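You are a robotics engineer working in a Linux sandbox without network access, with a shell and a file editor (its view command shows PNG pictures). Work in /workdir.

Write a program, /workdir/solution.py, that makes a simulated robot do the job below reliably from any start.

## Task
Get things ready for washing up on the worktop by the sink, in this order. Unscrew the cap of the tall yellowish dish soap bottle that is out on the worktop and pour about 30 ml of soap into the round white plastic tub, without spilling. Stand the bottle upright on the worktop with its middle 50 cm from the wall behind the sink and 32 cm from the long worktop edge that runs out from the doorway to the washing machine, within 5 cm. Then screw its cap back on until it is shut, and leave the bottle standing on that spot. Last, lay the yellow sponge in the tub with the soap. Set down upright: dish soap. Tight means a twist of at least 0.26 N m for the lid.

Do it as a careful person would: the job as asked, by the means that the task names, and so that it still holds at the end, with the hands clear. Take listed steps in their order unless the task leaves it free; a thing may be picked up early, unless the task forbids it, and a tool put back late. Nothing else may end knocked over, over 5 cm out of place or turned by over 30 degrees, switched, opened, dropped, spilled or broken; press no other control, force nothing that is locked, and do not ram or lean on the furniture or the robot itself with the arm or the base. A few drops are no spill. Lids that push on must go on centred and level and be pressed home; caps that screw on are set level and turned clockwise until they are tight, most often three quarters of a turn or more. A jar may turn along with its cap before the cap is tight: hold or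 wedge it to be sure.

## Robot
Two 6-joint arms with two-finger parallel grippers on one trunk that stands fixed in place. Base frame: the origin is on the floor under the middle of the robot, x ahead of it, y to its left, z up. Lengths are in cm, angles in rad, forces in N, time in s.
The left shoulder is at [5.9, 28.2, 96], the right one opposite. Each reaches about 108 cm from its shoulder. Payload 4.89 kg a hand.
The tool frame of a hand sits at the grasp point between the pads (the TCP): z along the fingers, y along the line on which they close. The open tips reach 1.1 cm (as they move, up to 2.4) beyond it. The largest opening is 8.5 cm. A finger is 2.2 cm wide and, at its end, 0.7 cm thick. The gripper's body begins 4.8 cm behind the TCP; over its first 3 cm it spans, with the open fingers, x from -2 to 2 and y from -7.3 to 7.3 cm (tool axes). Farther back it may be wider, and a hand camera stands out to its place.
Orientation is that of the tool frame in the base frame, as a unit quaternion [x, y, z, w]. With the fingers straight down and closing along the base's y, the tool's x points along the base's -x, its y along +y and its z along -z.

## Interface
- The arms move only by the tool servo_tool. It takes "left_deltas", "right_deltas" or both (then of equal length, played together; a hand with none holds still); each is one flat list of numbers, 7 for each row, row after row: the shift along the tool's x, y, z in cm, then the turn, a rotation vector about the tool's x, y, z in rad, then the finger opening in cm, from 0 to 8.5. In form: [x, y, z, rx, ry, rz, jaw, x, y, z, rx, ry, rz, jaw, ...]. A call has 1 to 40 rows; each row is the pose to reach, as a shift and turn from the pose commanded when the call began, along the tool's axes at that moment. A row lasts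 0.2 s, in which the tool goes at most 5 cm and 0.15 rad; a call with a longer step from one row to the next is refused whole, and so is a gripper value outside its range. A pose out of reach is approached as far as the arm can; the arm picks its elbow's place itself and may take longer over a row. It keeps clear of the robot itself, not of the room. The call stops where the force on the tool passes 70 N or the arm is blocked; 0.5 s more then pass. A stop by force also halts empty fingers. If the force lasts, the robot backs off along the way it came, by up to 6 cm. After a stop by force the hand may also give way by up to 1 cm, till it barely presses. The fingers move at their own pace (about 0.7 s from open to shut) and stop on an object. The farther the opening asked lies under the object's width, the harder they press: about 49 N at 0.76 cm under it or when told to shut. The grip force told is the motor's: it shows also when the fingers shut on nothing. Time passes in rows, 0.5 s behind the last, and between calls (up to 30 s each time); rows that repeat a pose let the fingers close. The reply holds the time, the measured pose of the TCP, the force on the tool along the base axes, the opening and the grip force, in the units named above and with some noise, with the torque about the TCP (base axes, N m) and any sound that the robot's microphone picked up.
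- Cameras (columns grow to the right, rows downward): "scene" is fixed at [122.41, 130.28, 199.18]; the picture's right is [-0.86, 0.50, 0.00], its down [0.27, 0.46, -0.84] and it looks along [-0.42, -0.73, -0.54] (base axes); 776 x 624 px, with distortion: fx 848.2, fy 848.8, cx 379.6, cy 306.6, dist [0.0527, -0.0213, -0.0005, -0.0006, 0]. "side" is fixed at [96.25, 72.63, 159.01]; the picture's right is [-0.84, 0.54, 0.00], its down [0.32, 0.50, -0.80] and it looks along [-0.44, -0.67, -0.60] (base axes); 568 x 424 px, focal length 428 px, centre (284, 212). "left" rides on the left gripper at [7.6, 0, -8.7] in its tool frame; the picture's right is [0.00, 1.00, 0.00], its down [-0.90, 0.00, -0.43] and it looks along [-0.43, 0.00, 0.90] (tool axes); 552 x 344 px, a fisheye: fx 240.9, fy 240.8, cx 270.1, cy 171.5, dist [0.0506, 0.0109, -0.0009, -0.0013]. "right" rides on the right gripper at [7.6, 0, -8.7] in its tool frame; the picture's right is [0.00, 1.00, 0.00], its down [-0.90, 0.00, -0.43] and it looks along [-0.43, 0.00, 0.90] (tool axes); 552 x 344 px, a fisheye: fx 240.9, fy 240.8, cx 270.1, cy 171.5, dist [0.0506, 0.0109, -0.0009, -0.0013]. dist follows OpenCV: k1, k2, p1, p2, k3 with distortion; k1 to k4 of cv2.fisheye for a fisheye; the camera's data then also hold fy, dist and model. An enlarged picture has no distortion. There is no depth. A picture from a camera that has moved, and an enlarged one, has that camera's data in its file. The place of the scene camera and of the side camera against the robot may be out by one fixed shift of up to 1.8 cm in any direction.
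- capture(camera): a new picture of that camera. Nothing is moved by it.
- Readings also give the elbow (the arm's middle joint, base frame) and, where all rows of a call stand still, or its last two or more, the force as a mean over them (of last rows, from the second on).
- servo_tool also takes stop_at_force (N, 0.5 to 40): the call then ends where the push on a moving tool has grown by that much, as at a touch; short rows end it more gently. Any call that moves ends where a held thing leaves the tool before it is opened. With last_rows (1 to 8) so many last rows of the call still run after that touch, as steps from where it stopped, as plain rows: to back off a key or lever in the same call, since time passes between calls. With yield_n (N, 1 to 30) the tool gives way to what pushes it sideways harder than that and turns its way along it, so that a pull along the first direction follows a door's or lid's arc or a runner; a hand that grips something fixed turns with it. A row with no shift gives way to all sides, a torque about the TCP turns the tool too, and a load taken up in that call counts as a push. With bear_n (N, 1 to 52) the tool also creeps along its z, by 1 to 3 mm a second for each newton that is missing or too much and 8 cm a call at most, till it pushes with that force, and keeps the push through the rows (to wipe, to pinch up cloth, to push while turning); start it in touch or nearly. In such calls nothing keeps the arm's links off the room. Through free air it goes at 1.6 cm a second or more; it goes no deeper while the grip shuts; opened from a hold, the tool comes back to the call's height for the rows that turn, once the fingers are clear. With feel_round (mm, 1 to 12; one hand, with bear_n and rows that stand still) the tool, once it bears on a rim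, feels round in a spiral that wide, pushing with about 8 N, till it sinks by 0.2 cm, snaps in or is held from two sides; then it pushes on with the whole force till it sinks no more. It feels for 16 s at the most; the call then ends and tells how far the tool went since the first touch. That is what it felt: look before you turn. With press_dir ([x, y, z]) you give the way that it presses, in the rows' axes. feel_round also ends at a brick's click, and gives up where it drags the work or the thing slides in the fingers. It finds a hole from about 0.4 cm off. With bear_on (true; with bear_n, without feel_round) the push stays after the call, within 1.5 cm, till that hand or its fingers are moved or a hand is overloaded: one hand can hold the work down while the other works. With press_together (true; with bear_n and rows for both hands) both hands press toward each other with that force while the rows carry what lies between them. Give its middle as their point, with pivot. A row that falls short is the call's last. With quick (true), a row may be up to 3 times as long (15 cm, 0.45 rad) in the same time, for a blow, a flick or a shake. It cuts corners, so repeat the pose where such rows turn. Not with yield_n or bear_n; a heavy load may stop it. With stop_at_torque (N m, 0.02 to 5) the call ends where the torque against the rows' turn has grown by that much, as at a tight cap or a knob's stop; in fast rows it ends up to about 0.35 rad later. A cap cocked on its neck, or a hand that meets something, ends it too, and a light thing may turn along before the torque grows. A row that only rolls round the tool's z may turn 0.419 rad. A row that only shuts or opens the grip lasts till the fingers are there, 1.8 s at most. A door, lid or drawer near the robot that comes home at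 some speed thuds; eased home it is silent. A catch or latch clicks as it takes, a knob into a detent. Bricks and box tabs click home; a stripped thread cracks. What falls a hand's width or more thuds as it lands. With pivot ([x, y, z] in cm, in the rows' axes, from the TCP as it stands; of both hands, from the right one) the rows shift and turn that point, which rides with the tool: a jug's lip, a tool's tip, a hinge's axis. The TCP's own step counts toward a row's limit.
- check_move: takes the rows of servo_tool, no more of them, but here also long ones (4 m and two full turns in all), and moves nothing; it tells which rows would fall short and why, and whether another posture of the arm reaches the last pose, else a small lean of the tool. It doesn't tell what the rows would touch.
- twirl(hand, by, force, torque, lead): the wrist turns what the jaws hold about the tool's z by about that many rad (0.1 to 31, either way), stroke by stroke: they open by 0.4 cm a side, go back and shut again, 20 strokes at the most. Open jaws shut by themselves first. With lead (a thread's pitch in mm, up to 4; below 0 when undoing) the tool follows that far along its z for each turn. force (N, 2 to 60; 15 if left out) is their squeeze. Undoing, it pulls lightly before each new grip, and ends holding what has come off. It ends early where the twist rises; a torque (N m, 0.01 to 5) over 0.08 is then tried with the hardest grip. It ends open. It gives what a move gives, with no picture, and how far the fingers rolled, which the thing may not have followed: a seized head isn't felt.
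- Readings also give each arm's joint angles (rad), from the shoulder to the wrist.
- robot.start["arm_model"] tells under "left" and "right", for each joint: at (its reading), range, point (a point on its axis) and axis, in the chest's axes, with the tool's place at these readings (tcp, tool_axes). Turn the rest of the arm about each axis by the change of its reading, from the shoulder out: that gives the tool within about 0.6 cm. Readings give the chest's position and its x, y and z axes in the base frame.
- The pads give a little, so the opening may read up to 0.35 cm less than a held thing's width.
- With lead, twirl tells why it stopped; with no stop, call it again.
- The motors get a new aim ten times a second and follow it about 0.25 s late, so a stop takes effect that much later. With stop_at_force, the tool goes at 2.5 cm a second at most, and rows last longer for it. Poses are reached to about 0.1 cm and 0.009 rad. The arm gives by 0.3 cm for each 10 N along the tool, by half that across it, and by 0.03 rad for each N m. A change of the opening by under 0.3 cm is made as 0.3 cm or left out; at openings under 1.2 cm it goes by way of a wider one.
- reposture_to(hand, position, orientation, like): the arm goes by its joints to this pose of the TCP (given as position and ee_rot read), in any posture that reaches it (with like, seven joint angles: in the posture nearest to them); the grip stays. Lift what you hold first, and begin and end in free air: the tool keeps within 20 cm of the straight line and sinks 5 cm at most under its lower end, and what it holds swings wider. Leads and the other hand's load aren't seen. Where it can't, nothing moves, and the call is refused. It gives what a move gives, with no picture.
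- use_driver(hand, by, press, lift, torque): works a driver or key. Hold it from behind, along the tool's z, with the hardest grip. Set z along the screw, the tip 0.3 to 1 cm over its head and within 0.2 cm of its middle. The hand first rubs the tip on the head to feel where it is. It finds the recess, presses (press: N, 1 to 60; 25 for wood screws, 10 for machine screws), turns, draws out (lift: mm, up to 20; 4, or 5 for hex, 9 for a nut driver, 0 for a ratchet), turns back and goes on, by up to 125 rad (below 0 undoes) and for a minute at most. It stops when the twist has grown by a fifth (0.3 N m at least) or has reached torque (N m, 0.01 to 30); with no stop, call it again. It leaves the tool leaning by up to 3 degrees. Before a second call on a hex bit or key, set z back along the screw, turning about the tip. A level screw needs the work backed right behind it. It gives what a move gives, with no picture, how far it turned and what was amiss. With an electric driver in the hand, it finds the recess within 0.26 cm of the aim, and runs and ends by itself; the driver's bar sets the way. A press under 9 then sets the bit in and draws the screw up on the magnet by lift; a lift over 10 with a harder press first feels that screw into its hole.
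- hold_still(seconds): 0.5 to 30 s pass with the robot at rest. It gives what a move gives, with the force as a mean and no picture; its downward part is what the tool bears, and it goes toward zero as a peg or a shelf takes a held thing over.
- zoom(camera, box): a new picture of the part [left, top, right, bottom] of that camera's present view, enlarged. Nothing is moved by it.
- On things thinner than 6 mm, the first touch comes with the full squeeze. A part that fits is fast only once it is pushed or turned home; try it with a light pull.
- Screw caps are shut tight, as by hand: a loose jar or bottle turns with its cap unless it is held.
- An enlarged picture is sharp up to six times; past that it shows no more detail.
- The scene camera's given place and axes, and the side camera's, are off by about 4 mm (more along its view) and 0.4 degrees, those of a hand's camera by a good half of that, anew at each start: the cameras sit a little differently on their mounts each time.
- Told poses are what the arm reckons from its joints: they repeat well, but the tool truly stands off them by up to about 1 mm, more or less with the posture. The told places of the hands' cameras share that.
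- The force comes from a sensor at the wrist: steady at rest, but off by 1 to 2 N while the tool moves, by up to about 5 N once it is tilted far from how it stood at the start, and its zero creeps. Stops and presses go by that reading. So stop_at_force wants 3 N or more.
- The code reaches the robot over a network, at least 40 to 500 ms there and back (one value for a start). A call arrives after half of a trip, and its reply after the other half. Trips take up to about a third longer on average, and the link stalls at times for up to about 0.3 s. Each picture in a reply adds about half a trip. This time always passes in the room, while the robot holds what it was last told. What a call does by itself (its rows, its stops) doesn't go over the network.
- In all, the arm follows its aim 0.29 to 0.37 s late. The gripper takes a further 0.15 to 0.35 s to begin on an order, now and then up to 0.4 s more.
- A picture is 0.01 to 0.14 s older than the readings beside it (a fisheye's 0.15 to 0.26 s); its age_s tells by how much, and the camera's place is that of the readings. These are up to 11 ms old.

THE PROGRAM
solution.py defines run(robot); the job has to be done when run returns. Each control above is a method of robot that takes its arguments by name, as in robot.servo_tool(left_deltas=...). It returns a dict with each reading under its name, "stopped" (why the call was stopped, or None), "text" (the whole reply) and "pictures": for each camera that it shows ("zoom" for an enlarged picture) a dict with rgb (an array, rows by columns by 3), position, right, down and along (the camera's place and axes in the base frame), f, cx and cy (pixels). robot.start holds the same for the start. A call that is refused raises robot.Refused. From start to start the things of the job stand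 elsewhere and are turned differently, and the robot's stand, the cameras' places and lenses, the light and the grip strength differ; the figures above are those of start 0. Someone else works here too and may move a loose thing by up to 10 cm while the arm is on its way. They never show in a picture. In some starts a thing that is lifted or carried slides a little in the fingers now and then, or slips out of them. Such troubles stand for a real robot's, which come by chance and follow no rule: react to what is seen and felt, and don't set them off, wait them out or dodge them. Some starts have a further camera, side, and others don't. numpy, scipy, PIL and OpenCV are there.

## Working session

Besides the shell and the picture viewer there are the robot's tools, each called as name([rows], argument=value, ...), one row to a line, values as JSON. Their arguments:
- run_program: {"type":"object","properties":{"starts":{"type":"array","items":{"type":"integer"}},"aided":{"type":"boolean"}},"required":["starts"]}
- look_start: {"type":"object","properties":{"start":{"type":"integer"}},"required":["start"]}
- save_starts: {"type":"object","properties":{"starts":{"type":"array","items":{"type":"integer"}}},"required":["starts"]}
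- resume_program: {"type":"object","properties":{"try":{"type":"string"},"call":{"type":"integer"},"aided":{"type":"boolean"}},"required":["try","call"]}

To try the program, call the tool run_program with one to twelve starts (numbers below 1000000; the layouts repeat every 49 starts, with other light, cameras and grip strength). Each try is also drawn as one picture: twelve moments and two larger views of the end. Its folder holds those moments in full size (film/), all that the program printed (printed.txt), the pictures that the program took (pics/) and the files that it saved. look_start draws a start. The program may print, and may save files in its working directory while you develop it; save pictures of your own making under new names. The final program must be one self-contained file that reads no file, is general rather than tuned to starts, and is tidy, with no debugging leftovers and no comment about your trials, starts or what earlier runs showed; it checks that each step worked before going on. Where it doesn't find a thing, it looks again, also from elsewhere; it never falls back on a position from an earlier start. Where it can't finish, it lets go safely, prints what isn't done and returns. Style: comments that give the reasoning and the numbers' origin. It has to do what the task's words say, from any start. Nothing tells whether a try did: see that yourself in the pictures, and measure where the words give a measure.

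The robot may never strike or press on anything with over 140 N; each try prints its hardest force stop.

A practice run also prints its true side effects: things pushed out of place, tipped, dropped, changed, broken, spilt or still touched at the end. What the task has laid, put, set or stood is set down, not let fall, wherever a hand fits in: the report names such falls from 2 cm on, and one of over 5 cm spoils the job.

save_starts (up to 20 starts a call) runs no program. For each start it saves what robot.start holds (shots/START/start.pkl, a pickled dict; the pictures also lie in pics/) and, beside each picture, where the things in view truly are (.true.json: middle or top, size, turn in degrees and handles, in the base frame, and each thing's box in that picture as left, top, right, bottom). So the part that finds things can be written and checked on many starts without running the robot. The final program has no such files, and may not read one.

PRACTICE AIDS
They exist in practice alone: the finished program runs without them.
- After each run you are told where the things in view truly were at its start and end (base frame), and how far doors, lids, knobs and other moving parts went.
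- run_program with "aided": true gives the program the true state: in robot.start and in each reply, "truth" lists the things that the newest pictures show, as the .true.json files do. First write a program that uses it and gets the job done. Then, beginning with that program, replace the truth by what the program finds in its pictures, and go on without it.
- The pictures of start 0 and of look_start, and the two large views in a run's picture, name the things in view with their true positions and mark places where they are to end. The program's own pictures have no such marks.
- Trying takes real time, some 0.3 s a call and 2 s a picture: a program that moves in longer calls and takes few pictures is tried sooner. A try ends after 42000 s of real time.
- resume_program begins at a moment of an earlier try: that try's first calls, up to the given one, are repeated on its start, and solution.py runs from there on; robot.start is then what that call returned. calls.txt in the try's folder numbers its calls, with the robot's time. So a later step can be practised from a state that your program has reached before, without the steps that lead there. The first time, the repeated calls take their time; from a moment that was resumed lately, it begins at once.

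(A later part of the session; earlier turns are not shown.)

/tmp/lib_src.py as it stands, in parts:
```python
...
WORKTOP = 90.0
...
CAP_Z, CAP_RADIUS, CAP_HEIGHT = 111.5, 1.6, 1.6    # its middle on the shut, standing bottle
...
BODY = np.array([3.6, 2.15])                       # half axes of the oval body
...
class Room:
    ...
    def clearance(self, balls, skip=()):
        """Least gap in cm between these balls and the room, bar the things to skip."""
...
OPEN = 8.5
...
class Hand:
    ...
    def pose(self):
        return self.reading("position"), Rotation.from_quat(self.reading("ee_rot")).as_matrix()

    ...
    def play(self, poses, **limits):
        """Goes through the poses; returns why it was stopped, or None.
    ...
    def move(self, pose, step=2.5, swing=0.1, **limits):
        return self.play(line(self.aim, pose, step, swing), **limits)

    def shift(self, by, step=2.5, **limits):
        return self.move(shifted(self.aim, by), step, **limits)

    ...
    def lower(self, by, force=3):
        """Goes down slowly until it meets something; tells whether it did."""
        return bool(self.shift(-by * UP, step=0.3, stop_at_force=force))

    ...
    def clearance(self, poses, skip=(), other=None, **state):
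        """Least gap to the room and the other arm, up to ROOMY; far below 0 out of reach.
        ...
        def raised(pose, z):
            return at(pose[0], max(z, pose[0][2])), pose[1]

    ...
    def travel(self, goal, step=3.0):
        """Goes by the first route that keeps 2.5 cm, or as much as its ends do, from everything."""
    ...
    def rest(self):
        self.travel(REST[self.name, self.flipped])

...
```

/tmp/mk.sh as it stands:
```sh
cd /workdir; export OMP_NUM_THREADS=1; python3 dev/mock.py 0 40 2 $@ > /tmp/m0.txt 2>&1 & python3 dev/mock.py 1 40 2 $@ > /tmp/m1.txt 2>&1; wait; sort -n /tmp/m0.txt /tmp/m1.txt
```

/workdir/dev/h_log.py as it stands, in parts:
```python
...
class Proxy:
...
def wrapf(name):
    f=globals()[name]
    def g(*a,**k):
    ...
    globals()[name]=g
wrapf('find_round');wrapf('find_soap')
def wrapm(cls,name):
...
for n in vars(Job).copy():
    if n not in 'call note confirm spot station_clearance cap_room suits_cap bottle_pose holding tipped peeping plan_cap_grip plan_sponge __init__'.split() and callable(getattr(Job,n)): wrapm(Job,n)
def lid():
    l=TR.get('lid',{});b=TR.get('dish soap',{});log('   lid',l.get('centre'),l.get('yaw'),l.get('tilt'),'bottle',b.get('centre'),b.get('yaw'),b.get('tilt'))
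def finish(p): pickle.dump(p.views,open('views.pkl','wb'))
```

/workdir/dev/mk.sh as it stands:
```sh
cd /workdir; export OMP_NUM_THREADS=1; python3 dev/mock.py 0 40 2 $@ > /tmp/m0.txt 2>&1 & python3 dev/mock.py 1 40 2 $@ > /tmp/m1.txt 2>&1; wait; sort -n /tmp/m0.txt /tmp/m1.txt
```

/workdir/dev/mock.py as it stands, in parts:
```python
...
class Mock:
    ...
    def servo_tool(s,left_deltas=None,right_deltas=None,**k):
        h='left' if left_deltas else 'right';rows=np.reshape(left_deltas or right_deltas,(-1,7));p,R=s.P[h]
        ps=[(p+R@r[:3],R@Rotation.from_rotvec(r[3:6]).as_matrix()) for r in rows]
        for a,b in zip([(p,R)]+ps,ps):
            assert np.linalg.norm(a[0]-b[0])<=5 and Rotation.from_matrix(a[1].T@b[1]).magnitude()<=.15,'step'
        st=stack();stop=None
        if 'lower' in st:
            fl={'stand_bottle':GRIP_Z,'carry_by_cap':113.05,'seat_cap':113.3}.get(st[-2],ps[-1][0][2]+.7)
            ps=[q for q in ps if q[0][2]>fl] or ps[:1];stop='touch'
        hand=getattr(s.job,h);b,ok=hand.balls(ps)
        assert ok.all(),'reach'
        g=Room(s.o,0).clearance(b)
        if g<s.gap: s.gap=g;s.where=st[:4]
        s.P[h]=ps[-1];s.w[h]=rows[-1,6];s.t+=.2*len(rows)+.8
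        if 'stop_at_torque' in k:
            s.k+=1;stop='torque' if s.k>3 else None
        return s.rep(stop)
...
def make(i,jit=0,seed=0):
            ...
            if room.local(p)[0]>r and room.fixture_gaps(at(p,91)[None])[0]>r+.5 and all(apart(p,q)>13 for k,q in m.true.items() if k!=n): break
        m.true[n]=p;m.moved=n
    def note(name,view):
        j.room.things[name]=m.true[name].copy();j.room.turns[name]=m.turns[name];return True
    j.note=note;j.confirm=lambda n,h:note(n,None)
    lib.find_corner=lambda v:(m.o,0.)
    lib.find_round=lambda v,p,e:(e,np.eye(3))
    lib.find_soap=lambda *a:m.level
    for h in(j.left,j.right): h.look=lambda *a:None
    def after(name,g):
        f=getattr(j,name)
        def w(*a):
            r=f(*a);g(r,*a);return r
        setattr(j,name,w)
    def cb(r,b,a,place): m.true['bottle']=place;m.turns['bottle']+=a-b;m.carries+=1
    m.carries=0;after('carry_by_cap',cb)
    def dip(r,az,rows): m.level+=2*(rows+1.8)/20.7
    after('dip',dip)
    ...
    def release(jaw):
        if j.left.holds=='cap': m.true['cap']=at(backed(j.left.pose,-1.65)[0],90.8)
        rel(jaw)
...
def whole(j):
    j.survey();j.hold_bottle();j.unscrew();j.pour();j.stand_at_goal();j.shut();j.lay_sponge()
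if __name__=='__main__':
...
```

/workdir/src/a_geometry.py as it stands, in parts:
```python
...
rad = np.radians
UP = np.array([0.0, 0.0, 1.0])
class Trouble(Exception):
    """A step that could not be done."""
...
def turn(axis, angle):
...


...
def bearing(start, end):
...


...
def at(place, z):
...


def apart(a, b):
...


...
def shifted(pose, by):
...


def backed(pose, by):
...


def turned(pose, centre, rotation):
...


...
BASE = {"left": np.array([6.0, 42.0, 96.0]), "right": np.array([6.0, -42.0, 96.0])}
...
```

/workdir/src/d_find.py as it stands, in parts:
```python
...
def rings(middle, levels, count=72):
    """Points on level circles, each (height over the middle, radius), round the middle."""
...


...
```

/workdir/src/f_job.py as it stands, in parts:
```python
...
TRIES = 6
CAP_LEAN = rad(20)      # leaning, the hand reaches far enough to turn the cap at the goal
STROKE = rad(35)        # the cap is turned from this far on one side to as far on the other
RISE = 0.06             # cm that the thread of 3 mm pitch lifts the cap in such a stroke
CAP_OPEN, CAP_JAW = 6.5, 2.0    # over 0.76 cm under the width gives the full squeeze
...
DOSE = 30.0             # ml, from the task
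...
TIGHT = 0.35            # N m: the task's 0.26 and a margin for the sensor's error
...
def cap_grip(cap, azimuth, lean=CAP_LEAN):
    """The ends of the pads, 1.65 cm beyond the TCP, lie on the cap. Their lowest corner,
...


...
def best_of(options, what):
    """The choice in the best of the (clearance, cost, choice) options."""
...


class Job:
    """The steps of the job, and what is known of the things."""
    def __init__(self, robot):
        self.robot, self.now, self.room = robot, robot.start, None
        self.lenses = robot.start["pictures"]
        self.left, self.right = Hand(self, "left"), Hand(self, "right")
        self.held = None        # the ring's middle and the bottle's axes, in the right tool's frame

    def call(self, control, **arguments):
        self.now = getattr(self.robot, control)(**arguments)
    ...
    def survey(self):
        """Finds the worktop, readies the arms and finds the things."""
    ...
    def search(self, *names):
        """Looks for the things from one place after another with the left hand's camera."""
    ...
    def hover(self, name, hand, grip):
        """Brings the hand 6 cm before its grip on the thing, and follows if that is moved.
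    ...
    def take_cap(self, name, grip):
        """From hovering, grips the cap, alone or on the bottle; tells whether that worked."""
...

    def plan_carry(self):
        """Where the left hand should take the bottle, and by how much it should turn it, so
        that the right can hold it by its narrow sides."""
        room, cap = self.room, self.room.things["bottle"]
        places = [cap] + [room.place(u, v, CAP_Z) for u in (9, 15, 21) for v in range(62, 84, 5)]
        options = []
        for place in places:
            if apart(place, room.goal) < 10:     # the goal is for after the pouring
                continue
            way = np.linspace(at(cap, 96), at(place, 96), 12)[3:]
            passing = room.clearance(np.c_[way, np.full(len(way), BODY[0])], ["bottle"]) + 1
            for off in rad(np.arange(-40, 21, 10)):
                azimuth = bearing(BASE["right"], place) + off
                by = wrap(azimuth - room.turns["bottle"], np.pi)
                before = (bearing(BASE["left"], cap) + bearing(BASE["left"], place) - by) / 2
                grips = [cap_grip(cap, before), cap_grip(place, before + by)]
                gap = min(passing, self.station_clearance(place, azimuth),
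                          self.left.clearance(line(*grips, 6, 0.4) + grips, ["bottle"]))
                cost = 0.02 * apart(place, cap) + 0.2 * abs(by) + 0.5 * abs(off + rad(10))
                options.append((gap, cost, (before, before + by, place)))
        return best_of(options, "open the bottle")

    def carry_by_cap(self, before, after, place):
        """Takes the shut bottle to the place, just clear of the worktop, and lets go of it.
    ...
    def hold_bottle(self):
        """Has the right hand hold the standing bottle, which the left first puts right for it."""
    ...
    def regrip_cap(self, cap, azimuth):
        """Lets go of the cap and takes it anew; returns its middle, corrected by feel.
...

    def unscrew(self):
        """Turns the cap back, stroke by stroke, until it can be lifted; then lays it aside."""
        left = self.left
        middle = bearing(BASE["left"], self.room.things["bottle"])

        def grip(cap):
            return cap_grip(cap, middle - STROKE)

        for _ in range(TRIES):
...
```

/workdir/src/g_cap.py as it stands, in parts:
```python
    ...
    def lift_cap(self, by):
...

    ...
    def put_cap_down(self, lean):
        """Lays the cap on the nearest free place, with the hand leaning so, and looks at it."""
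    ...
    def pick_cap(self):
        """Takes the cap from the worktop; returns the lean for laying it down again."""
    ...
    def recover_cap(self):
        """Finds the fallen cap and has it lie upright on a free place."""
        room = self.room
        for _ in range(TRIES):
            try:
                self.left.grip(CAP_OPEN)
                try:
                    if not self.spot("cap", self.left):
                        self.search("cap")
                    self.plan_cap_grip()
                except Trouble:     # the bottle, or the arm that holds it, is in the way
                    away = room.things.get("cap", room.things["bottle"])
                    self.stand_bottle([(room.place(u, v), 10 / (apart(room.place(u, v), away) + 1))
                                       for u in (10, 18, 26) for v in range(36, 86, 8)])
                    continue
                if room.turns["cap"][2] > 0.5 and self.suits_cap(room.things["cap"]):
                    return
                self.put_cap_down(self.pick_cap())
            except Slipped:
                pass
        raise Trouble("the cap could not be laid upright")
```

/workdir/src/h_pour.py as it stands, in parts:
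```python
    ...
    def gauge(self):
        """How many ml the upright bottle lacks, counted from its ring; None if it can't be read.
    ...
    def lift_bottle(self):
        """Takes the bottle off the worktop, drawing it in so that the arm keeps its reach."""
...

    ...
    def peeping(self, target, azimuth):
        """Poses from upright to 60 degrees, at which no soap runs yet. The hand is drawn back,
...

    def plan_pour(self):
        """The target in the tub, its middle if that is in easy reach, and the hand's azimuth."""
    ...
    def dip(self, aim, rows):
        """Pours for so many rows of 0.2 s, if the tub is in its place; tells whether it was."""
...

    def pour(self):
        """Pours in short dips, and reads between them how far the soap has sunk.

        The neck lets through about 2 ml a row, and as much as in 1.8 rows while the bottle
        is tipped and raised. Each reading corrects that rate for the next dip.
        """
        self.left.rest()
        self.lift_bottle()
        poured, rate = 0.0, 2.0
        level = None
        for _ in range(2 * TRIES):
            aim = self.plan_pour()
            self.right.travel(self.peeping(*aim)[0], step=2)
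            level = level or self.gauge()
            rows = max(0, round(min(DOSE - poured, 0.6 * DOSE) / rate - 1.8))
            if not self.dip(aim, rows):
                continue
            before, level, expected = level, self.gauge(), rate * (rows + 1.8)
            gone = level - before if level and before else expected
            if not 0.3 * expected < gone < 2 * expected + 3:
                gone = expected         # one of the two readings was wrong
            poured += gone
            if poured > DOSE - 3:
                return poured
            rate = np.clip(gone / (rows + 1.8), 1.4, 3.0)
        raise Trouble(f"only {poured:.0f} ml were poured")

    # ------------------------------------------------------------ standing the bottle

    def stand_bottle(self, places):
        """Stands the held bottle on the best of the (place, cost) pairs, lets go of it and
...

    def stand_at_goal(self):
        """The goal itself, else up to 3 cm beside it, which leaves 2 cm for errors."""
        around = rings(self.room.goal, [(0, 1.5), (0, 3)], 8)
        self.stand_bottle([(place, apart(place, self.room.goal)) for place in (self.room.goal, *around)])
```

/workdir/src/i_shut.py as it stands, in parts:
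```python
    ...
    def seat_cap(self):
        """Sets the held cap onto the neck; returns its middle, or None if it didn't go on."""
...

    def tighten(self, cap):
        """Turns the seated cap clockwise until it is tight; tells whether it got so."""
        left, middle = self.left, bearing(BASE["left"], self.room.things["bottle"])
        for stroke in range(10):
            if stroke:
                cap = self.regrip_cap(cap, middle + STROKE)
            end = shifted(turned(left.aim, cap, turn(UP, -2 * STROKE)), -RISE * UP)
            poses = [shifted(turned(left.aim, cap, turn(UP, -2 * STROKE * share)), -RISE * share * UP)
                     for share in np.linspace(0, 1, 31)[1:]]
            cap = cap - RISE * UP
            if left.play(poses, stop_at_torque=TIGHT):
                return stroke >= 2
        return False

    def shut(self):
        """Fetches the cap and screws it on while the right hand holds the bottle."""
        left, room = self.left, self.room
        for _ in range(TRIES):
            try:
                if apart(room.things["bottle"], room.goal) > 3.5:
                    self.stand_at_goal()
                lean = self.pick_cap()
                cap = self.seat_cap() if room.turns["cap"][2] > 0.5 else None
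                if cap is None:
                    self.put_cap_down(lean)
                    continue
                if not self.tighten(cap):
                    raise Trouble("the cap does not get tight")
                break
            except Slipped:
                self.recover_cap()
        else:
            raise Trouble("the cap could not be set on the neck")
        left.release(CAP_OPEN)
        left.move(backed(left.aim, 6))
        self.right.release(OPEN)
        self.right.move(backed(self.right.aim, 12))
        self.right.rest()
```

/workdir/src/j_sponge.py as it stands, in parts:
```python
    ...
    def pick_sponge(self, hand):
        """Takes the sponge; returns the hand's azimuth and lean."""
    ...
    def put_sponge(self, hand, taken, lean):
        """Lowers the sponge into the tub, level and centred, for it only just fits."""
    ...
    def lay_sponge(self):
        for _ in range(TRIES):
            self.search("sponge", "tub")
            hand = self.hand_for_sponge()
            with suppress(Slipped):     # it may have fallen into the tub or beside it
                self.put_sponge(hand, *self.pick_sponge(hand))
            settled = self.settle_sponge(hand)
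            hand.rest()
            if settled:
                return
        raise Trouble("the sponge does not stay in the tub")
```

```bash
cd /workdir; python3 - <<'E'
def sub(f,a,b):
    s=open(f).read();assert s.count(a)==1,(f,a,s.count(a));open(f,'w').write(s.replace(a,b))
def cut(f,a,b,new):
    s=open(f).read();i=s.index(a);j=s.index(b,i) if b else len(s);open(f,'w').write(s[:i]+new+s[j:])
cut('src/f_job.py','    def unscrew(self):',None,'''    def loosen(self, cap):
        """Turns the gripped cap back, stroke by stroke, and lifts it off."""
        left, middle = self.left, bearing(BASE["left"], self.room.things["bottle"])
        for stroke in range(14):
            cap = self.regrip_cap(cap, middle - STROKE) + RISE * UP
            left.move(cap_grip(cap, middle + STROKE))
            if stroke >= 2:
                # A cap that is off rises freely; 5 N is twice the bottle's weight.
                if not left.shift(0.8 * UP, step=0.25, stop_at_force=5):
                    self.lift_cap(3)
                    return
                left.move(cap_grip(cap, middle + STROKE))
        raise Trouble("the cap does not come off")

    def unscrew(self):
        """Takes the cap off while the right hand holds the bottle, and lays it aside."""
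        def grip(cap):
            return cap_grip(cap, bearing(BASE["left"], cap) - STROKE)

        self.hold_bottle()
        for _ in range(TRIES):
            self.hover("bottle", self.left, grip)
            if self.take_cap("bottle", grip):
                break
        else:
            raise Trouble("the cap could not be gripped")
        try:
            self.loosen(self.room.things["bottle"])
            self.put_cap_down(CAP_LEAN)
        except Slipped:
            self.recover_cap()
''')
cut('src/i_shut.py','    def tighten(self, cap):',None,'''    def tighten(self, cap):
        """Turns the seated cap clockwise until it is tight; tells whether it got so.

        That takes about three quarters of a turn. A cap that jams much sooner is cocked, one
        that never does has missed the thread: either is taken off again.
        """
        left, middle = self.left, bearing(BASE["left"], self.room.things["bottle"])
        angle = 0.0
        for stroke in range(8):
            if stroke:
                cap = self.regrip_cap(cap, middle + STROKE)
            start = left.aim
            # Slow rows, so that the twist grows little more while the stop takes effect.
            stopped = left.play([shifted(turned(start, cap, turn(UP, -2 * STROKE * share)), -RISE * share * UP)
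                                 for share in np.linspace(0, 1, 31)[1:]], stop_at_torque=TIGHT)
            angle += Rotation.from_matrix(start[1].T @ left.pose[1]).magnitude()
            cap = cap - RISE * UP
            if stopped:
                if "torque" in stopped and angle > rad(200):
                    return True
                break
        self.loosen(cap)
        return False

    def shut(self):
        """Fetches the cap and screws it on while the right hand holds the bottle."""
        left, room = self.left, self.room
        for _ in range(TRIES):
            try:
                if apart(room.things["bottle"], room.goal) > 3.5:
                    self.stand_at_goal()
                self.pick_cap()
                cap = self.seat_cap()
                if cap is not None and self.tighten(cap):
                    break
                self.put_cap_down(CAP_LEAN)     # for a fresh grip
            except Slipped:
                self.recover_cap()
        else:
            raise Trouble("the cap could not be screwed on")
        self.let_go()
        self.keep_bottle()

    def keep_bottle(self):
        """Looks that the shut bottle stands at the goal, and carries it back if it was moved."""
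        room = self.room
        for _ in range(TRIES):
            self.search("bottle", "tub")
            cap = room.things["bottle"]
            if apart(cap, room.goal) < 3.8:
                return
            place = best_of([(self.passing(place), cost, at(place, CAP_Z))
                             for place, cost in self.goal_places()], "put the bottle back")
            self.left.jaw = CAP_OPEN
            self.carry_by_cap(bearing(BASE["left"], cap), bearing(BASE["left"], place), place)
        raise Trouble("the bottle does not stay on its spot")
''')
sub('src/f_job.py','''    def plan_carry(self):''','''    def passing(self, place):
        """The least gap beside the bottle on a straight way to this place."""
        way = np.linspace(at(self.room.things["bottle"], 96), at(place, 96), 12)[3:]
        return self.room.clearance(np.c_[way, np.full(len(way), BODY[0])], ["bottle"])

    def plan_carry(self):''')
sub('src/f_job.py','''            way = np.linspace(at(cap, 96), at(place, 96), 12)[3:]
            passing = room.clearance(np.c_[way, np.full(len(way), BODY[0])], ["bottle"]) + 1
''','''            passing = self.passing(place) + 1
''')
cut('src/h_pour.py','    def stand_at_goal(self):',None,'''    def goal_places(self):
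        """The goal itself, else up to 3 cm beside it, which leaves 2 cm for errors; with costs."""
        goal = self.room.goal
        return [(place, apart(place, goal)) for place in (goal, *rings(goal, [(0, 1.5), (0, 3)], 8))]

    def stand_at_goal(self):
        self.stand_bottle(self.goal_places())
''')
sub('src/j_sponge.py','''            with suppress(Slipped):     # it may have fallen into the tub or beside it
                self.put_sponge(hand, *self.pick_sponge(hand))
''','''            try:
                self.put_sponge(hand, *self.pick_sponge(hand))
            except Slipped:             # it may have fallen into the tub or beside it
                hand.shift(3 * UP)
''')
open('src/k_end.py','w').write('''    # ------------------------------------------------------------ ending

    def let_go(self):
        """Opens the hands and draws them back from the standing bottle."""
        left, right = self.left, self.right
        if left.jaw < CAP_OPEN:
            left.release(CAP_OPEN)
            left.move(backed(left.aim, 6))
        if right.jaw < OPEN:
            right.release(OPEN)
            right.move(backed(right.aim, 12))
        right.rest()

    def give_up(self):
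        """Sets down what the hands hold, as well as that still goes, and lets go."""
        room, failures = self.room, (Trouble, self.robot.Refused)
        with suppress(*failures):
            if self.left.holds == "cap":
                self.put_cap_down(CAP_LEAN)
        with suppress(*failures):
            if self.right.holds == "bottle" and "bottle" not in room.things:
                self.stand_bottle(self.goal_places() + [(place, 4) for place in self.bottle_places()])
        for hand in (self.left, self.right):
            with suppress(*failures):
                if hand.holds and hand.holds not in room.things:
                    hand.lower(hand.pose[0][2] - WORKTOP)
        with suppress(*failures):
            self.let_go()
            self.left.rest()

    def finish(self):
        self.keep_bottle()
        self.left.rest()


def run(robot):
    job = Job(robot)
    steps = [("find the things", job.survey),
             ("unscrew the cap", job.unscrew),
             ("pour 30 ml of soap", job.pour),
             ("stand the bottle on its spot", job.stand_at_goal),
             ("screw the cap on", job.shut),
             ("lay the sponge in the tub", job.lay_sponge),
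             ("check the bottle's spot", job.finish)]
    for number, (_, step) in enumerate(steps):
        try:
            step()
        except (Trouble, robot.Refused) as trouble:
            if job.room:
                job.give_up()
            print(f"Stopped, since {trouble}. Not done:", ", ".join(name for name, _ in steps[number:]))
            return
    print(f"Done, with {job.poured:.0f} ml poured.")
''')
sub('src/g_cap.py','''                    self.stand_bottle([(room.place(u, v), 10 / (apart(room.place(u, v), away) + 1))
                                       for u in (10, 18, 26) for v in range(36, 86, 8)])
''','''                    self.stand_bottle([(place, 10 / (apart(place, away) + 1)) for place in self.bottle_places()])
''')
sub('src/h_pour.py','''    def goal_places(self):''','''    def bottle_places(self):
        return [self.room.place(u, v) for u in (10, 18, 26) for v in range(36, 86, 8)]

    def goal_places(self):''')
cut('src/h_pour.py','    def pour(self):','    # ------------------------------------------------------------ standing','''    def pour(self):
        """Pours in ever shorter dips, and reads between them how far the soap has sunk.

        The neck lets through about 2 ml a row, and as much as in 1.8 rows while the bottle
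        is tipped and raised. Each reading corrects that rate for the next dip.
        """
        self.left.rest()
        self.lift_bottle()
        level, rate = None, 2.0
        for _ in range(2 * TRIES):
            aim = self.plan_pour()
            self.right.travel(self.peeping(*aim)[0], step=2)
            level = level or self.gauge()
            lacking = DOSE - self.poured
            rows = max(0, round(min(lacking, max(8, 0.55 * lacking)) / rate - 1.8))
            if not self.dip(aim, rows):
                continue
            before, level, expected = level, self.gauge(), rate * (rows + 1.8)
            gone = level - before if level and before else expected
            if abs(gone - expected) > 0.6 * expected + 3:
                gone = expected         # one of the two readings was wrong
            self.poured += gone
            if self.poured > DOSE - 2:
                return
            rate = np.clip((rate + gone / (rows + 1.8)) / 2, 1.4, 3.0)
        raise Trouble(f"only {self.poured:.0f} ml were poured")

''')
sub('src/f_job.py','''in the right tool's frame
''','''in the right tool's frame
        self.poured = 0.0
''')
sub('dev/mock.py',"j.survey();j.hold_bottle();j.unscrew();j.pour();j.stand_at_goal();j.shut();j.lay_sponge()","j.survey();j.unscrew();j.pour();j.stand_at_goal();j.shut();j.lay_sponge();j.finish()")
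sub('dev/mock.py',"""    for h in(j.left,j.right): h.look=lambda *a:None
""","""    class V:
        def on_level(s,p,z): return np.tile(j.room.things['tub'],(400,1))
    lib.yellow_patches=lambda v:[0]
    lib.find_held_sponge=lambda *a:None
    for h in(j.left,j.right): h.look=lambda *a:V()
""")
sub('dev/mock.py',"def cb(r,b,a,place): m.true['bottle']=place;","def cb(r,b,a,place): m.true['bottle']=at(place,CAP_Z);")
sub('dev/mock.py',"ps[-1][0][2]+.7)","ps[-1][0][2]+(.7 if 'put_cap_down' in st else -1))")
sub('dev/mock.py',"if g<s.gap:","if g<s.gap and st[-2:]!=['put_cap_down','lower'] and not(g>-1.3 and ('take_cap' in st or 'cap' in st[-1] or 'put_cap_down' in st)):")
open('dev/h_all.py','w').write('''_run=run
def run(robot):
    P=Proxy(robot)
    try: _run(P);lid()
    finally: finish(P)
''')
sub('dev/h_log.py',"plan_sponge __init__","plan_sponge sponge_room tub_options passing goal_places bottle_places __init__")
sub('dev/h_log.py',"wrapf('find_round');","wrapf('find_round');wrapf('find_held_sponge');")
sub('dev/h_log.py',"def finish(p):","def finish(p):")
E
bash dev/mk.sh | awk '{ $2="";$3="";$4=""; print}' | cut -c1-170
```

```text
0    b [32. 50.] t [16. 38.6] 1 -0.0 ['lay_sponge', 'pick_sponge'] 334 4.0
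1    b [32. 50.] t [19.9 33.6] 1 -0.0 ['lay_sponge', 'pick_sponge'] 325 3.9
2    b [32. 50.] t [31.7 32.8] 1 -0.0 ['lay_sponge', 'pick_sponge'] 328 3.1
3    b [32. 50.] t [11.8 35.5] 1 -0.0 ['lay_sponge', 'pick_sponge'] 327 4.4
4    b [32. 50.] t [17.9 53.8] 1 -0.0 ['lay_sponge', 'pick_sponge'] 328 3.4
5    b [32. 50.] t [24.3 35.5] 1 -0.0 ['lay_sponge', 'pick_sponge'] 325 3.5
6    b [32. 50.] t [11.9 46.7] 0 -0.0 ['lay_sponge', 'pick_sponge'] 306 2.8
7    b [32. 50.] t [11.4 40.7] 1 -0.0 ['lay_sponge', 'pick_sponge'] 330 3.8
8    b [32. 50.] t [ 6.7 40.7] 1 -0.0 ['lay_sponge', 'pick_sponge'] 337 3.1
9    b [32. 50.] t [15.9 32.6] 0 -0.0 ['lay_sponge', 'pick_sponge'] 308 3.2
10    b [32. 50.] t [37.1 30. ] 1 -0.0 ['lay_sponge', 'pick_sponge'] 328 2.8
11    b [32. 50.] t [46.1 44.9] 1 -0.0 ['lay_sponge', 'pick_sponge'] 325 4.7
12    b [32. 50.] t [18.3 38.9] 1 -0.0 ['lay_sponge', 'pick_sponge'] 329 3.3
13    b [32. 50.] t [11.5 53.7] 1 -0.0 ['lay_sponge', 'pick_sponge'] 336 3.8
14    b [32. 50.] t [32.1 35.8] 1 -0.0 ['lay_sponge', 'pick_sponge'] 328 3.6
15    b [32. 50.] t [34.2 30.6] 0 -0.0 ['lay_sponge', 'pick_sponge'] 257 2.7 Trouble('the left hand has no clear way')['lay_sponge', 'put_sponge', 'hover', 'travel']
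16    b [32. 50.] t [ 7.5 43.3] 1 -0.0 ['lay_sponge', 'pick_sponge'] 331 3.7
17    b [32. 50.] t [ 6.5 35.1] 1 -0.0 ['lay_sponge', 'pick_sponge'] 333 4.5
18    b [32. 50.] t [15.1 43.4] 0 -0.0 ['lay_sponge', 'pick_sponge'] 312 2.7
19    b [32. 50.] t [12.2 52.5] 1 -0.0 ['lay_sponge', 'pick_sponge'] 328 4.1
20    b [32. 50.] t [39.7 30. ] 1 -0.0 ['lay_sponge', 'pick_sponge'] 335 3.0
21    b [32. 50.] t [33. 36.8] 1 -0.0 ['lay_sponge', 'pick_sponge'] 328 3.2
22    b [32. 50.] t [37.9 35.5] 1 -0.0 ['lay_sponge', 'pick_sponge'] 326 2.8
23    b [32. 50.] t [47.2 27.1] 1 -0.0 ['lay_sponge', 'pick_sponge'] 338 4.2
24    b [32. 50.] t [ 6.7 48.4] 1 -0.0 ['lay_sponge', 'pick_sponge'] 278 2.6 Trouble('the left hand has no clear way')['lay_sponge', 'put_sponge', 'hover', 'travel']
25    b [32. 50.] t [34.7 36.3] 1 -0.0 ['lay_sponge', 'pick_sponge'] 330 3.8
26    b [32. 50.] t [18.6 45.1] 0 -0.0 ['lay_sponge', 'pick_sponge'] 307 2.4
27    b [32. 50.] t [ 6.6 52.5] 1 -0.0 ['lay_sponge', 'pick_sponge'] 333 4.0
28    b [32. 50.] t [18.8 37.4] 1 -0.0 ['lay_sponge', 'pick_sponge'] 328 3.5
29    b [32. 50.] t [10.9 44. ] 1 -0.0 ['lay_sponge', 'pick_sponge'] 332 3.5
30    b [32. 50.] t [17.9 38.6] 1 -0.0 ['lay_sponge', 'pick_sponge'] 337 3.5
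31    b [32. 50.] t [11.6 33.3] 1 -0.0 ['lay_sponge', 'pick_sponge'] 337 3.9
32    b [32. 50.] t [12.2 41.8] 1 -0.0 ['lay_sponge', 'pick_sponge'] 331 4.0
33    b [32. 50.] t [15.2 33.5] 1 -0.0 ['lay_sponge', 'pick_sponge'] 332 3.5
34    b [32. 50.] t [18.2 34.7] 1 -0.0 ['lay_sponge', 'pick_sponge'] 330 3.2
35    b [32. 50.] t [11.1 45.5] 1 -0.0 ['lay_sponge', 'pick_sponge'] 336 3.1
36    b [32. 50.] t [17.9 52.4] 0 -0.0 ['lay_sponge', 'pick_sponge'] 307 3.3
37    b [32. 50.] t [17.4 45.7] 1 -0.0 ['lay_sponge', 'pick_sponge'] 330 3.3
38    b [32. 50.] t [10. 46.8] 1 -0.0 ['lay_sponge', 'pick_sponge'] 329 4.1
39    b [32. 50.] t [11.5 36.7] 1 -0.0 ['lay_sponge', 'pick_sponge'] 327 3.6
```

```bash
cd /workdir && wc -l src/*.py
```

```text
  152 src/a_geometry.py
   72 src/b_room.py
   41 src/c_view.py
  302 src/d_find.py
  163 src/e_hands.py
  283 src/f_job.py
   94 src/g_cap.py
  177 src/h_pour.py
  103 src/i_shut.py
  120 src/j_sponge.py
   53 src/k_end.py
 1560 total
```

```bash
cd /workdir && cat src/a_geometry.py src/b_room.py src/c_view.py
```

```text
from contextlib import suppress

import cv2
import numpy as np
from scipy.optimize import least_squares
from scipy.spatial.distance import cdist
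from scipy.spatial.transform import Rotation

rad = np.radians
UP = np.array([0.0, 0.0, 1.0])


class Trouble(Exception):
    """A step that could not be done."""


class Slipped(Trouble):
    """The cap or the sponge has left the fingers."""


# ---------------------------------------------------------------- poses
# A pose is a pair: the TCP's place and the matrix of the tool's axes.

def turn(axis, angle):
    return Rotation.from_rotvec(np.asarray(axis) * angle).as_matrix()


def heading(azimuth):
    return np.array([np.cos(azimuth), np.sin(azimuth), 0.0])


def bearing(start, end):
    return np.arctan2(end[1] - start[1], end[0] - start[0])


def wrap(angle, period=2 * np.pi):
    return (angle + period / 2) % period - period / 2


def at(place, z):
    return np.array([place[0], place[1], z])


def apart(a, b):
    return np.hypot(a[0] - b[0], a[1] - b[1])


def from_above(azimuth, lean):
    """Fingers down, leaning toward the azimuth, with the camera behind them."""
    return turn(UP, azimuth) @ turn([0, 1, 0], -lean) @ np.diag([-1.0, 1.0, -1.0])


def from_side(azimuth, dip):
    """Fingers toward the azimuth, dipped under the level, with the camera on top."""
    return from_above(azimuth, np.pi / 2 - dip) @ np.diag([-1.0, -1.0, 1.0])


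def shifted(pose, by):
    return pose[0] + by, pose[1]


def backed(pose, by):
    return shifted(pose, -by * pose[1][:, 2])


def turned(pose, centre, rotation):
    return centre + rotation @ (pose[0] - centre), rotation @ pose[1]


def line(a, b, step=3.0, swing=0.12):
    """Poses from a to b, at most step cm and swing rad apart, with gentle ends."""
    spin = Rotation.from_matrix(b[1] @ a[1].T).as_rotvec()
    count = int(1.4 * max(np.linalg.norm(b[0] - a[0]) / step, np.linalg.norm(spin) / swing)) + 1
    share = np.arange(1, count + 1) / count
    share -= 0.4 * np.sin(2 * np.pi * share) / (2 * np.pi)
    axes = Rotation.from_rotvec(np.outer(share, spin)).as_matrix() @ a[1]
    return list(zip(a[0] + np.outer(share, b[0] - a[0]), axes))


def through(poses, **pace):
    return [pose for a, b in zip(poses, poses[1:]) for pose in line(a, b, **pace)]


# ---------------------------------------------------------------- the arms
# Link lengths and joint ranges are those of robot.start["arm_model"].

BASE = {"left": np.array([6.0, 42.0, 96.0]), "right": np.array([6.0, -42.0, 96.0])}
UPPER_ARM, FOREARM, WRIST, HAND, SIDESTEP = 42.5, 39.2, 10.0, 24.2, 13.4
CAMERA = np.array([7.6, 0.0, -8.7])     # a hand's camera and its axes, in the tool's frame
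CAMERA_AXES = np.array([[0.0, 1.0, 0.0], [-0.9, 0.0, -0.43], [-0.43, 0.0, 0.9]])
# Kept inside the true ranges, and off the stretched elbow and the straight wrist.
JOINT_LOW = np.array([-2.8, -1.5, 0.3, -1.0, 0.35, -2.9])
JOINT_HIGH = np.array([2.8, 1.8, 2.7, 4.6, 2.75, 2.9])


def dot(a, b):
    return np.sum(a * b, axis=-1)


def posture(hand, poses, flipped):
    """Joint angles, which poses are in reach, and the arm's joints as points.

    The three middle axes are parallel, so this has a closed form. A flipped wrist stands
    above a level hand and not under it, where it would meet the worktop.
    """
    tcp, axes = (np.array(part) for part in zip(*poses))
    inward = 1 if hand == "right" else -1
    wrist = tcp - HAND * axes[:, :, 2]
    x, y, _ = (wrist - BASE[hand]).T
    swing = np.arctan2(y, x) - inward * np.arcsin(np.minimum(SIDESTEP / np.hypot(x, y), 1))
    ahead = np.c_[np.cos(swing), np.sin(swing), 0 * swing]
    across = np.cross(UP, ahead)
    link = np.cross(axes[:, :, 2], across) * (-1 if flipped else 1)
    link /= np.linalg.norm(link, axis=1, keepdims=True) + 1e-9
    knuckle = wrist - WRIST * link
    out, up = dot(knuckle - BASE[hand], ahead), knuckle[:, 2] - BASE[hand][2]
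    bend = np.arccos(np.clip((out**2 + up**2 - UPPER_ARM**2 - FOREARM**2)
                             / (2 * UPPER_ARM * FOREARM), -1, 1))
    lift = np.arctan2(out, up) - np.arctan2(FOREARM * np.sin(bend),
                                            UPPER_ARM + FOREARM * np.cos(bend))
    nod = wrap(lift + bend - np.arctan2(-link[:, 2], dot(link, ahead)) - 1.8) + 1.8
    cock = np.arccos(np.clip(inward * dot(axes[:, :, 2], across), -1, 1))
    roll = inward * np.arctan2(dot(link, axes[:, :, 1]), -dot(link, axes[:, :, 0]))
    joints = np.c_[inward * swing, lift, bend, nod, cock, roll]
    reached = np.all((joints > JOINT_LOW) & (joints < JOINT_HIGH), axis=1)
    joints[:, 4] *= -1 if flipped else 1
    elbow = BASE[hand] + UPPER_ARM * (ahead * np.sin(lift)[:, None] + np.outer(np.cos(lift), UP))
    step = inward * SIDESTEP * across
    chain = [BASE[hand] + step, elbow + step, elbow, knuckle - step, knuckle, wrist,
             tcp - 11.5 * axes[:, :, 2]]
    return joints, reached, chain


def arm_balls(hand, poses, flipped, jaw, load=()):
    """The arm, its gripper and a load as balls (x, y, z, radius), and what is in reach.

    The load's balls are given in the tool's frame, like the gripper's, which follow the
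    measures in the robot's description.
    """
    _, reached, chain = posture(hand, poses, flipped)
    balls = [np.c_[a + share * (b - a), np.full(len(a), radius)]
             for a, b, radius, count in zip(chain, chain[1:], (6, 6.5, 4.5, 5, 4.8, 4.3),
                                            (8, 3, 10, 4, 3, 4))
             for share in np.linspace(0, 1, count)]
    finger, knuckle = jaw / 2 + 1.3, jaw / 4 + 2.8
    tcp, axes = (np.array(part) for part in zip(*poses))
    for *place, radius in [(0, 0, -7, 3), (0, knuckle, -6.3, 2.4), (0, -knuckle, -6.3, 2.4),
                           (0, finger, -3, 1.7), (0, -finger, -3, 1.7),
                           (0, finger - 0.9, 0.7, 1.1), (0, 0.9 - finger, 0.7, 1.1),
                           (7.6, 0, -10, 2.5), *load]:
        balls.append(np.c_[tcp + axes @ place, np.full(len(tcp), radius)])
    return np.stack(balls, axis=1), reached
# ---------------------------------------------------------------- the room and its things
# Sizes and heights were measured in pictures of the room.

WORKTOP = 90.0
# What stands there for good, as boxes in the worktop's own frame: from the long edge,
# from the wall behind the sink, and from the floor.
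FIXTURES = np.array([
    [[-13, -15, 0], [300, 0.5, 300]],     # wall and door frame
    [[0, 0, 90], [300, 3, 96.5]],         # upstand
    [[3, 0, 148], [300, 32, 300]],        # wall cupboard
    [[26, 3, 90], [36.5, 15.5, 112]],     # paper roll
    [[35.5, 3, 90], [52, 21, 119]],       # roll on its holder, spray bottle
    [[52, 0, 80], [110, 62, 90.5]],       # sink
    [[36.5, 68, 90], [64, 84, 93.5]],     # juicer's foot
    [[45, 69.5, 90], [64, 82.5, 140]],    # juicer's sieve and lever
    [[29, 84.5, 90], [37, 92.5, 100]],    # glass
    [[33, 88, 90], [50, 107, 113.5]],     # coffee mill
])
GOAL = (32.0, 50.0)                       # from the task

CAP_Z, CAP_RADIUS, CAP_HEIGHT = 111.5, 1.6, 1.6    # its middle on the shut, standing bottle
RING_Z, LIP_Z = 110.2, 112.0                       # the red ring on the neck; the mouth
# Profiles, as (height over the middle, radius): the ring's outline and its hole; the cap.
RING = [[(-0.062, 1.556), (0, 1.6), (0.073, 1.6), (0.15, 1.288)], [(0.15, 1.288)]]
CAP = [[(-0.8, 1.58), (0.68, 1.58), (0.77, 1.54), (0.8, 1.46)]]
BODY = np.array([3.6, 2.15])                       # half axes of the oval body
SHOULDER_Z = 103.5                                 # from here the body narrows to the neck
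TUB_RIM_Z, TUB_RIM, TUB_FOOT = 97.0, 5.85, 5.0
SPONGE = np.array([9.8, 6.05, 3.6])
# Upright cylinders (radius, top) that hold each loose thing.
HULLS = {"bottle": [(3.7, 106.0), (2.3, 112.5)], "tub": [(6.1, TUB_RIM_Z)],
         "sponge": [(5.5, 95.0)], "cap": [(1.8, 93.2)]}


class Room:
    """Where the worktop lies, and where and how turned the loose things were last seen."""

    def __init__(self, corner, angle):
        self.corner, self.angle, self.axes = corner, angle, turn(UP, angle)
        self.goal = self.place(*GOAL)
        self.things, self.turns = {}, {}

    def place(self, from_edge, from_wall, z=WORKTOP):
        return self.corner + self.axes @ [from_edge, from_wall, z]

    def local(self, points):
        return (points - self.corner) @ self.axes

    def in_work_area(self, points):
        """Whether the points lie over the stretch of worktop that the job is done on."""
        u, v, _ = np.moveaxis(self.local(points), -1, 0)
        return (u > -2) & (u < 58) & (v > 2) & (v < 110)

    def fixture_gaps(self, points):
        local = self.local(points)[:, None]
        outside = np.maximum(FIXTURES[:, 0] - local, local - FIXTURES[:, 1]).clip(0)
        return np.linalg.norm(outside, axis=2).min(axis=1)

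    def clearance(self, balls, skip=()):
        """Least gap in cm between these balls and the room, bar the things to skip."""
        balls = balls.reshape(-1, 4)
        centres, radii = balls[:, :3], balls[:, 3]
        gaps = [self.fixture_gaps(centres),
                np.hypot(centres[:, 0] + 1, centres[:, 1]) - 5]        # the robot's mast
        for name, place in self.things.items():
            for radius, top in HULLS[name] if name not in skip else ():
                sideways = np.linalg.norm(centres[:, :2] - place[:2], axis=1) - radius
                gaps.append(np.hypot(sideways.clip(0), (centres[:, 2] - top).clip(0)))
        # Hands work close over the worktop, so it counts only where it is all but touched.
        over = np.hypot(self.local(centres)[:, 0].clip(None, 0), (centres[:, 2] - WORKTOP).clip(0)) - 0.8
        gaps.append(np.where(over < radii, over, np.inf))
        return np.min(gaps - radii)
# ---------------------------------------------------------------- pictures

class View:
    """A picture with its camera: points to pixels, pixels to rays."""

    def __init__(self, picture):
        self.rgb = cv2.GaussianBlur(picture["rgb"].astype(np.float32), (0, 0), 0.7) + 1
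        self.eye = np.array(picture["position"], float)
        self.axes = np.array([picture[k] for k in ("right", "down", "along")], float)
        self.focal = np.array([picture["f"], picture.get("fy", picture["f"])])
        self.centre = np.array([picture["cx"], picture["cy"]])
        self.size = np.array(self.rgb.shape[1::-1])
        self.angles = np.linspace(0, 1.5, 1500)
        if picture.get("model") == "fisheye":
            self.radii = self.angles * np.polyval([*picture["dist"][::-1], 1], self.angles**2)
        else:
            self.radii = np.tan(self.angles)
            k1, k2 = picture.get("dist", (0, 0))[:2]
            inner = np.minimum(self.radii, 0.7)**2      # no picture reaches farther out
            self.radii *= 1 + k1 * inner + k2 * inner**2

    def pixels(self, points):
        local = (np.asarray(points) - self.eye) @ self.axes.T
        off = np.linalg.norm(local[..., :2], axis=-1, keepdims=True) + 1e-9
        radius = np.interp(np.arctan2(off, local[..., 2:]), self.angles, self.radii)
        return self.centre + self.focal * local[..., :2] * radius / off

    def on_level(self, pixels, z):
        """Where the rays through these pixels meet the level z."""
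        flat = (np.asarray(pixels, float) - self.centre) / self.focal
        radius = np.linalg.norm(flat, axis=-1, keepdims=True) + 1e-9
        angle = np.interp(radius, self.radii, self.angles)
        rays = np.concatenate([flat / radius * np.sin(angle), np.cos(angle)], axis=-1) @ self.axes
        return self.eye + rays * (z - self.eye[2]) / np.minimum(rays[..., 2:], -1e-3)

    def sample(self, image, pixels):
        """The image's values at these pixels; not-a-number outside the picture."""
        grid = np.asarray(pixels, np.float32).reshape(-1, pixels.shape[-2], 2)
        values = cv2.remap(image.astype(np.float32), grid, None, cv2.INTER_LINEAR,
                           borderValue=(np.nan,) * 4)
        return values.reshape(pixels.shape[:-1] + image.shape[2:])
```

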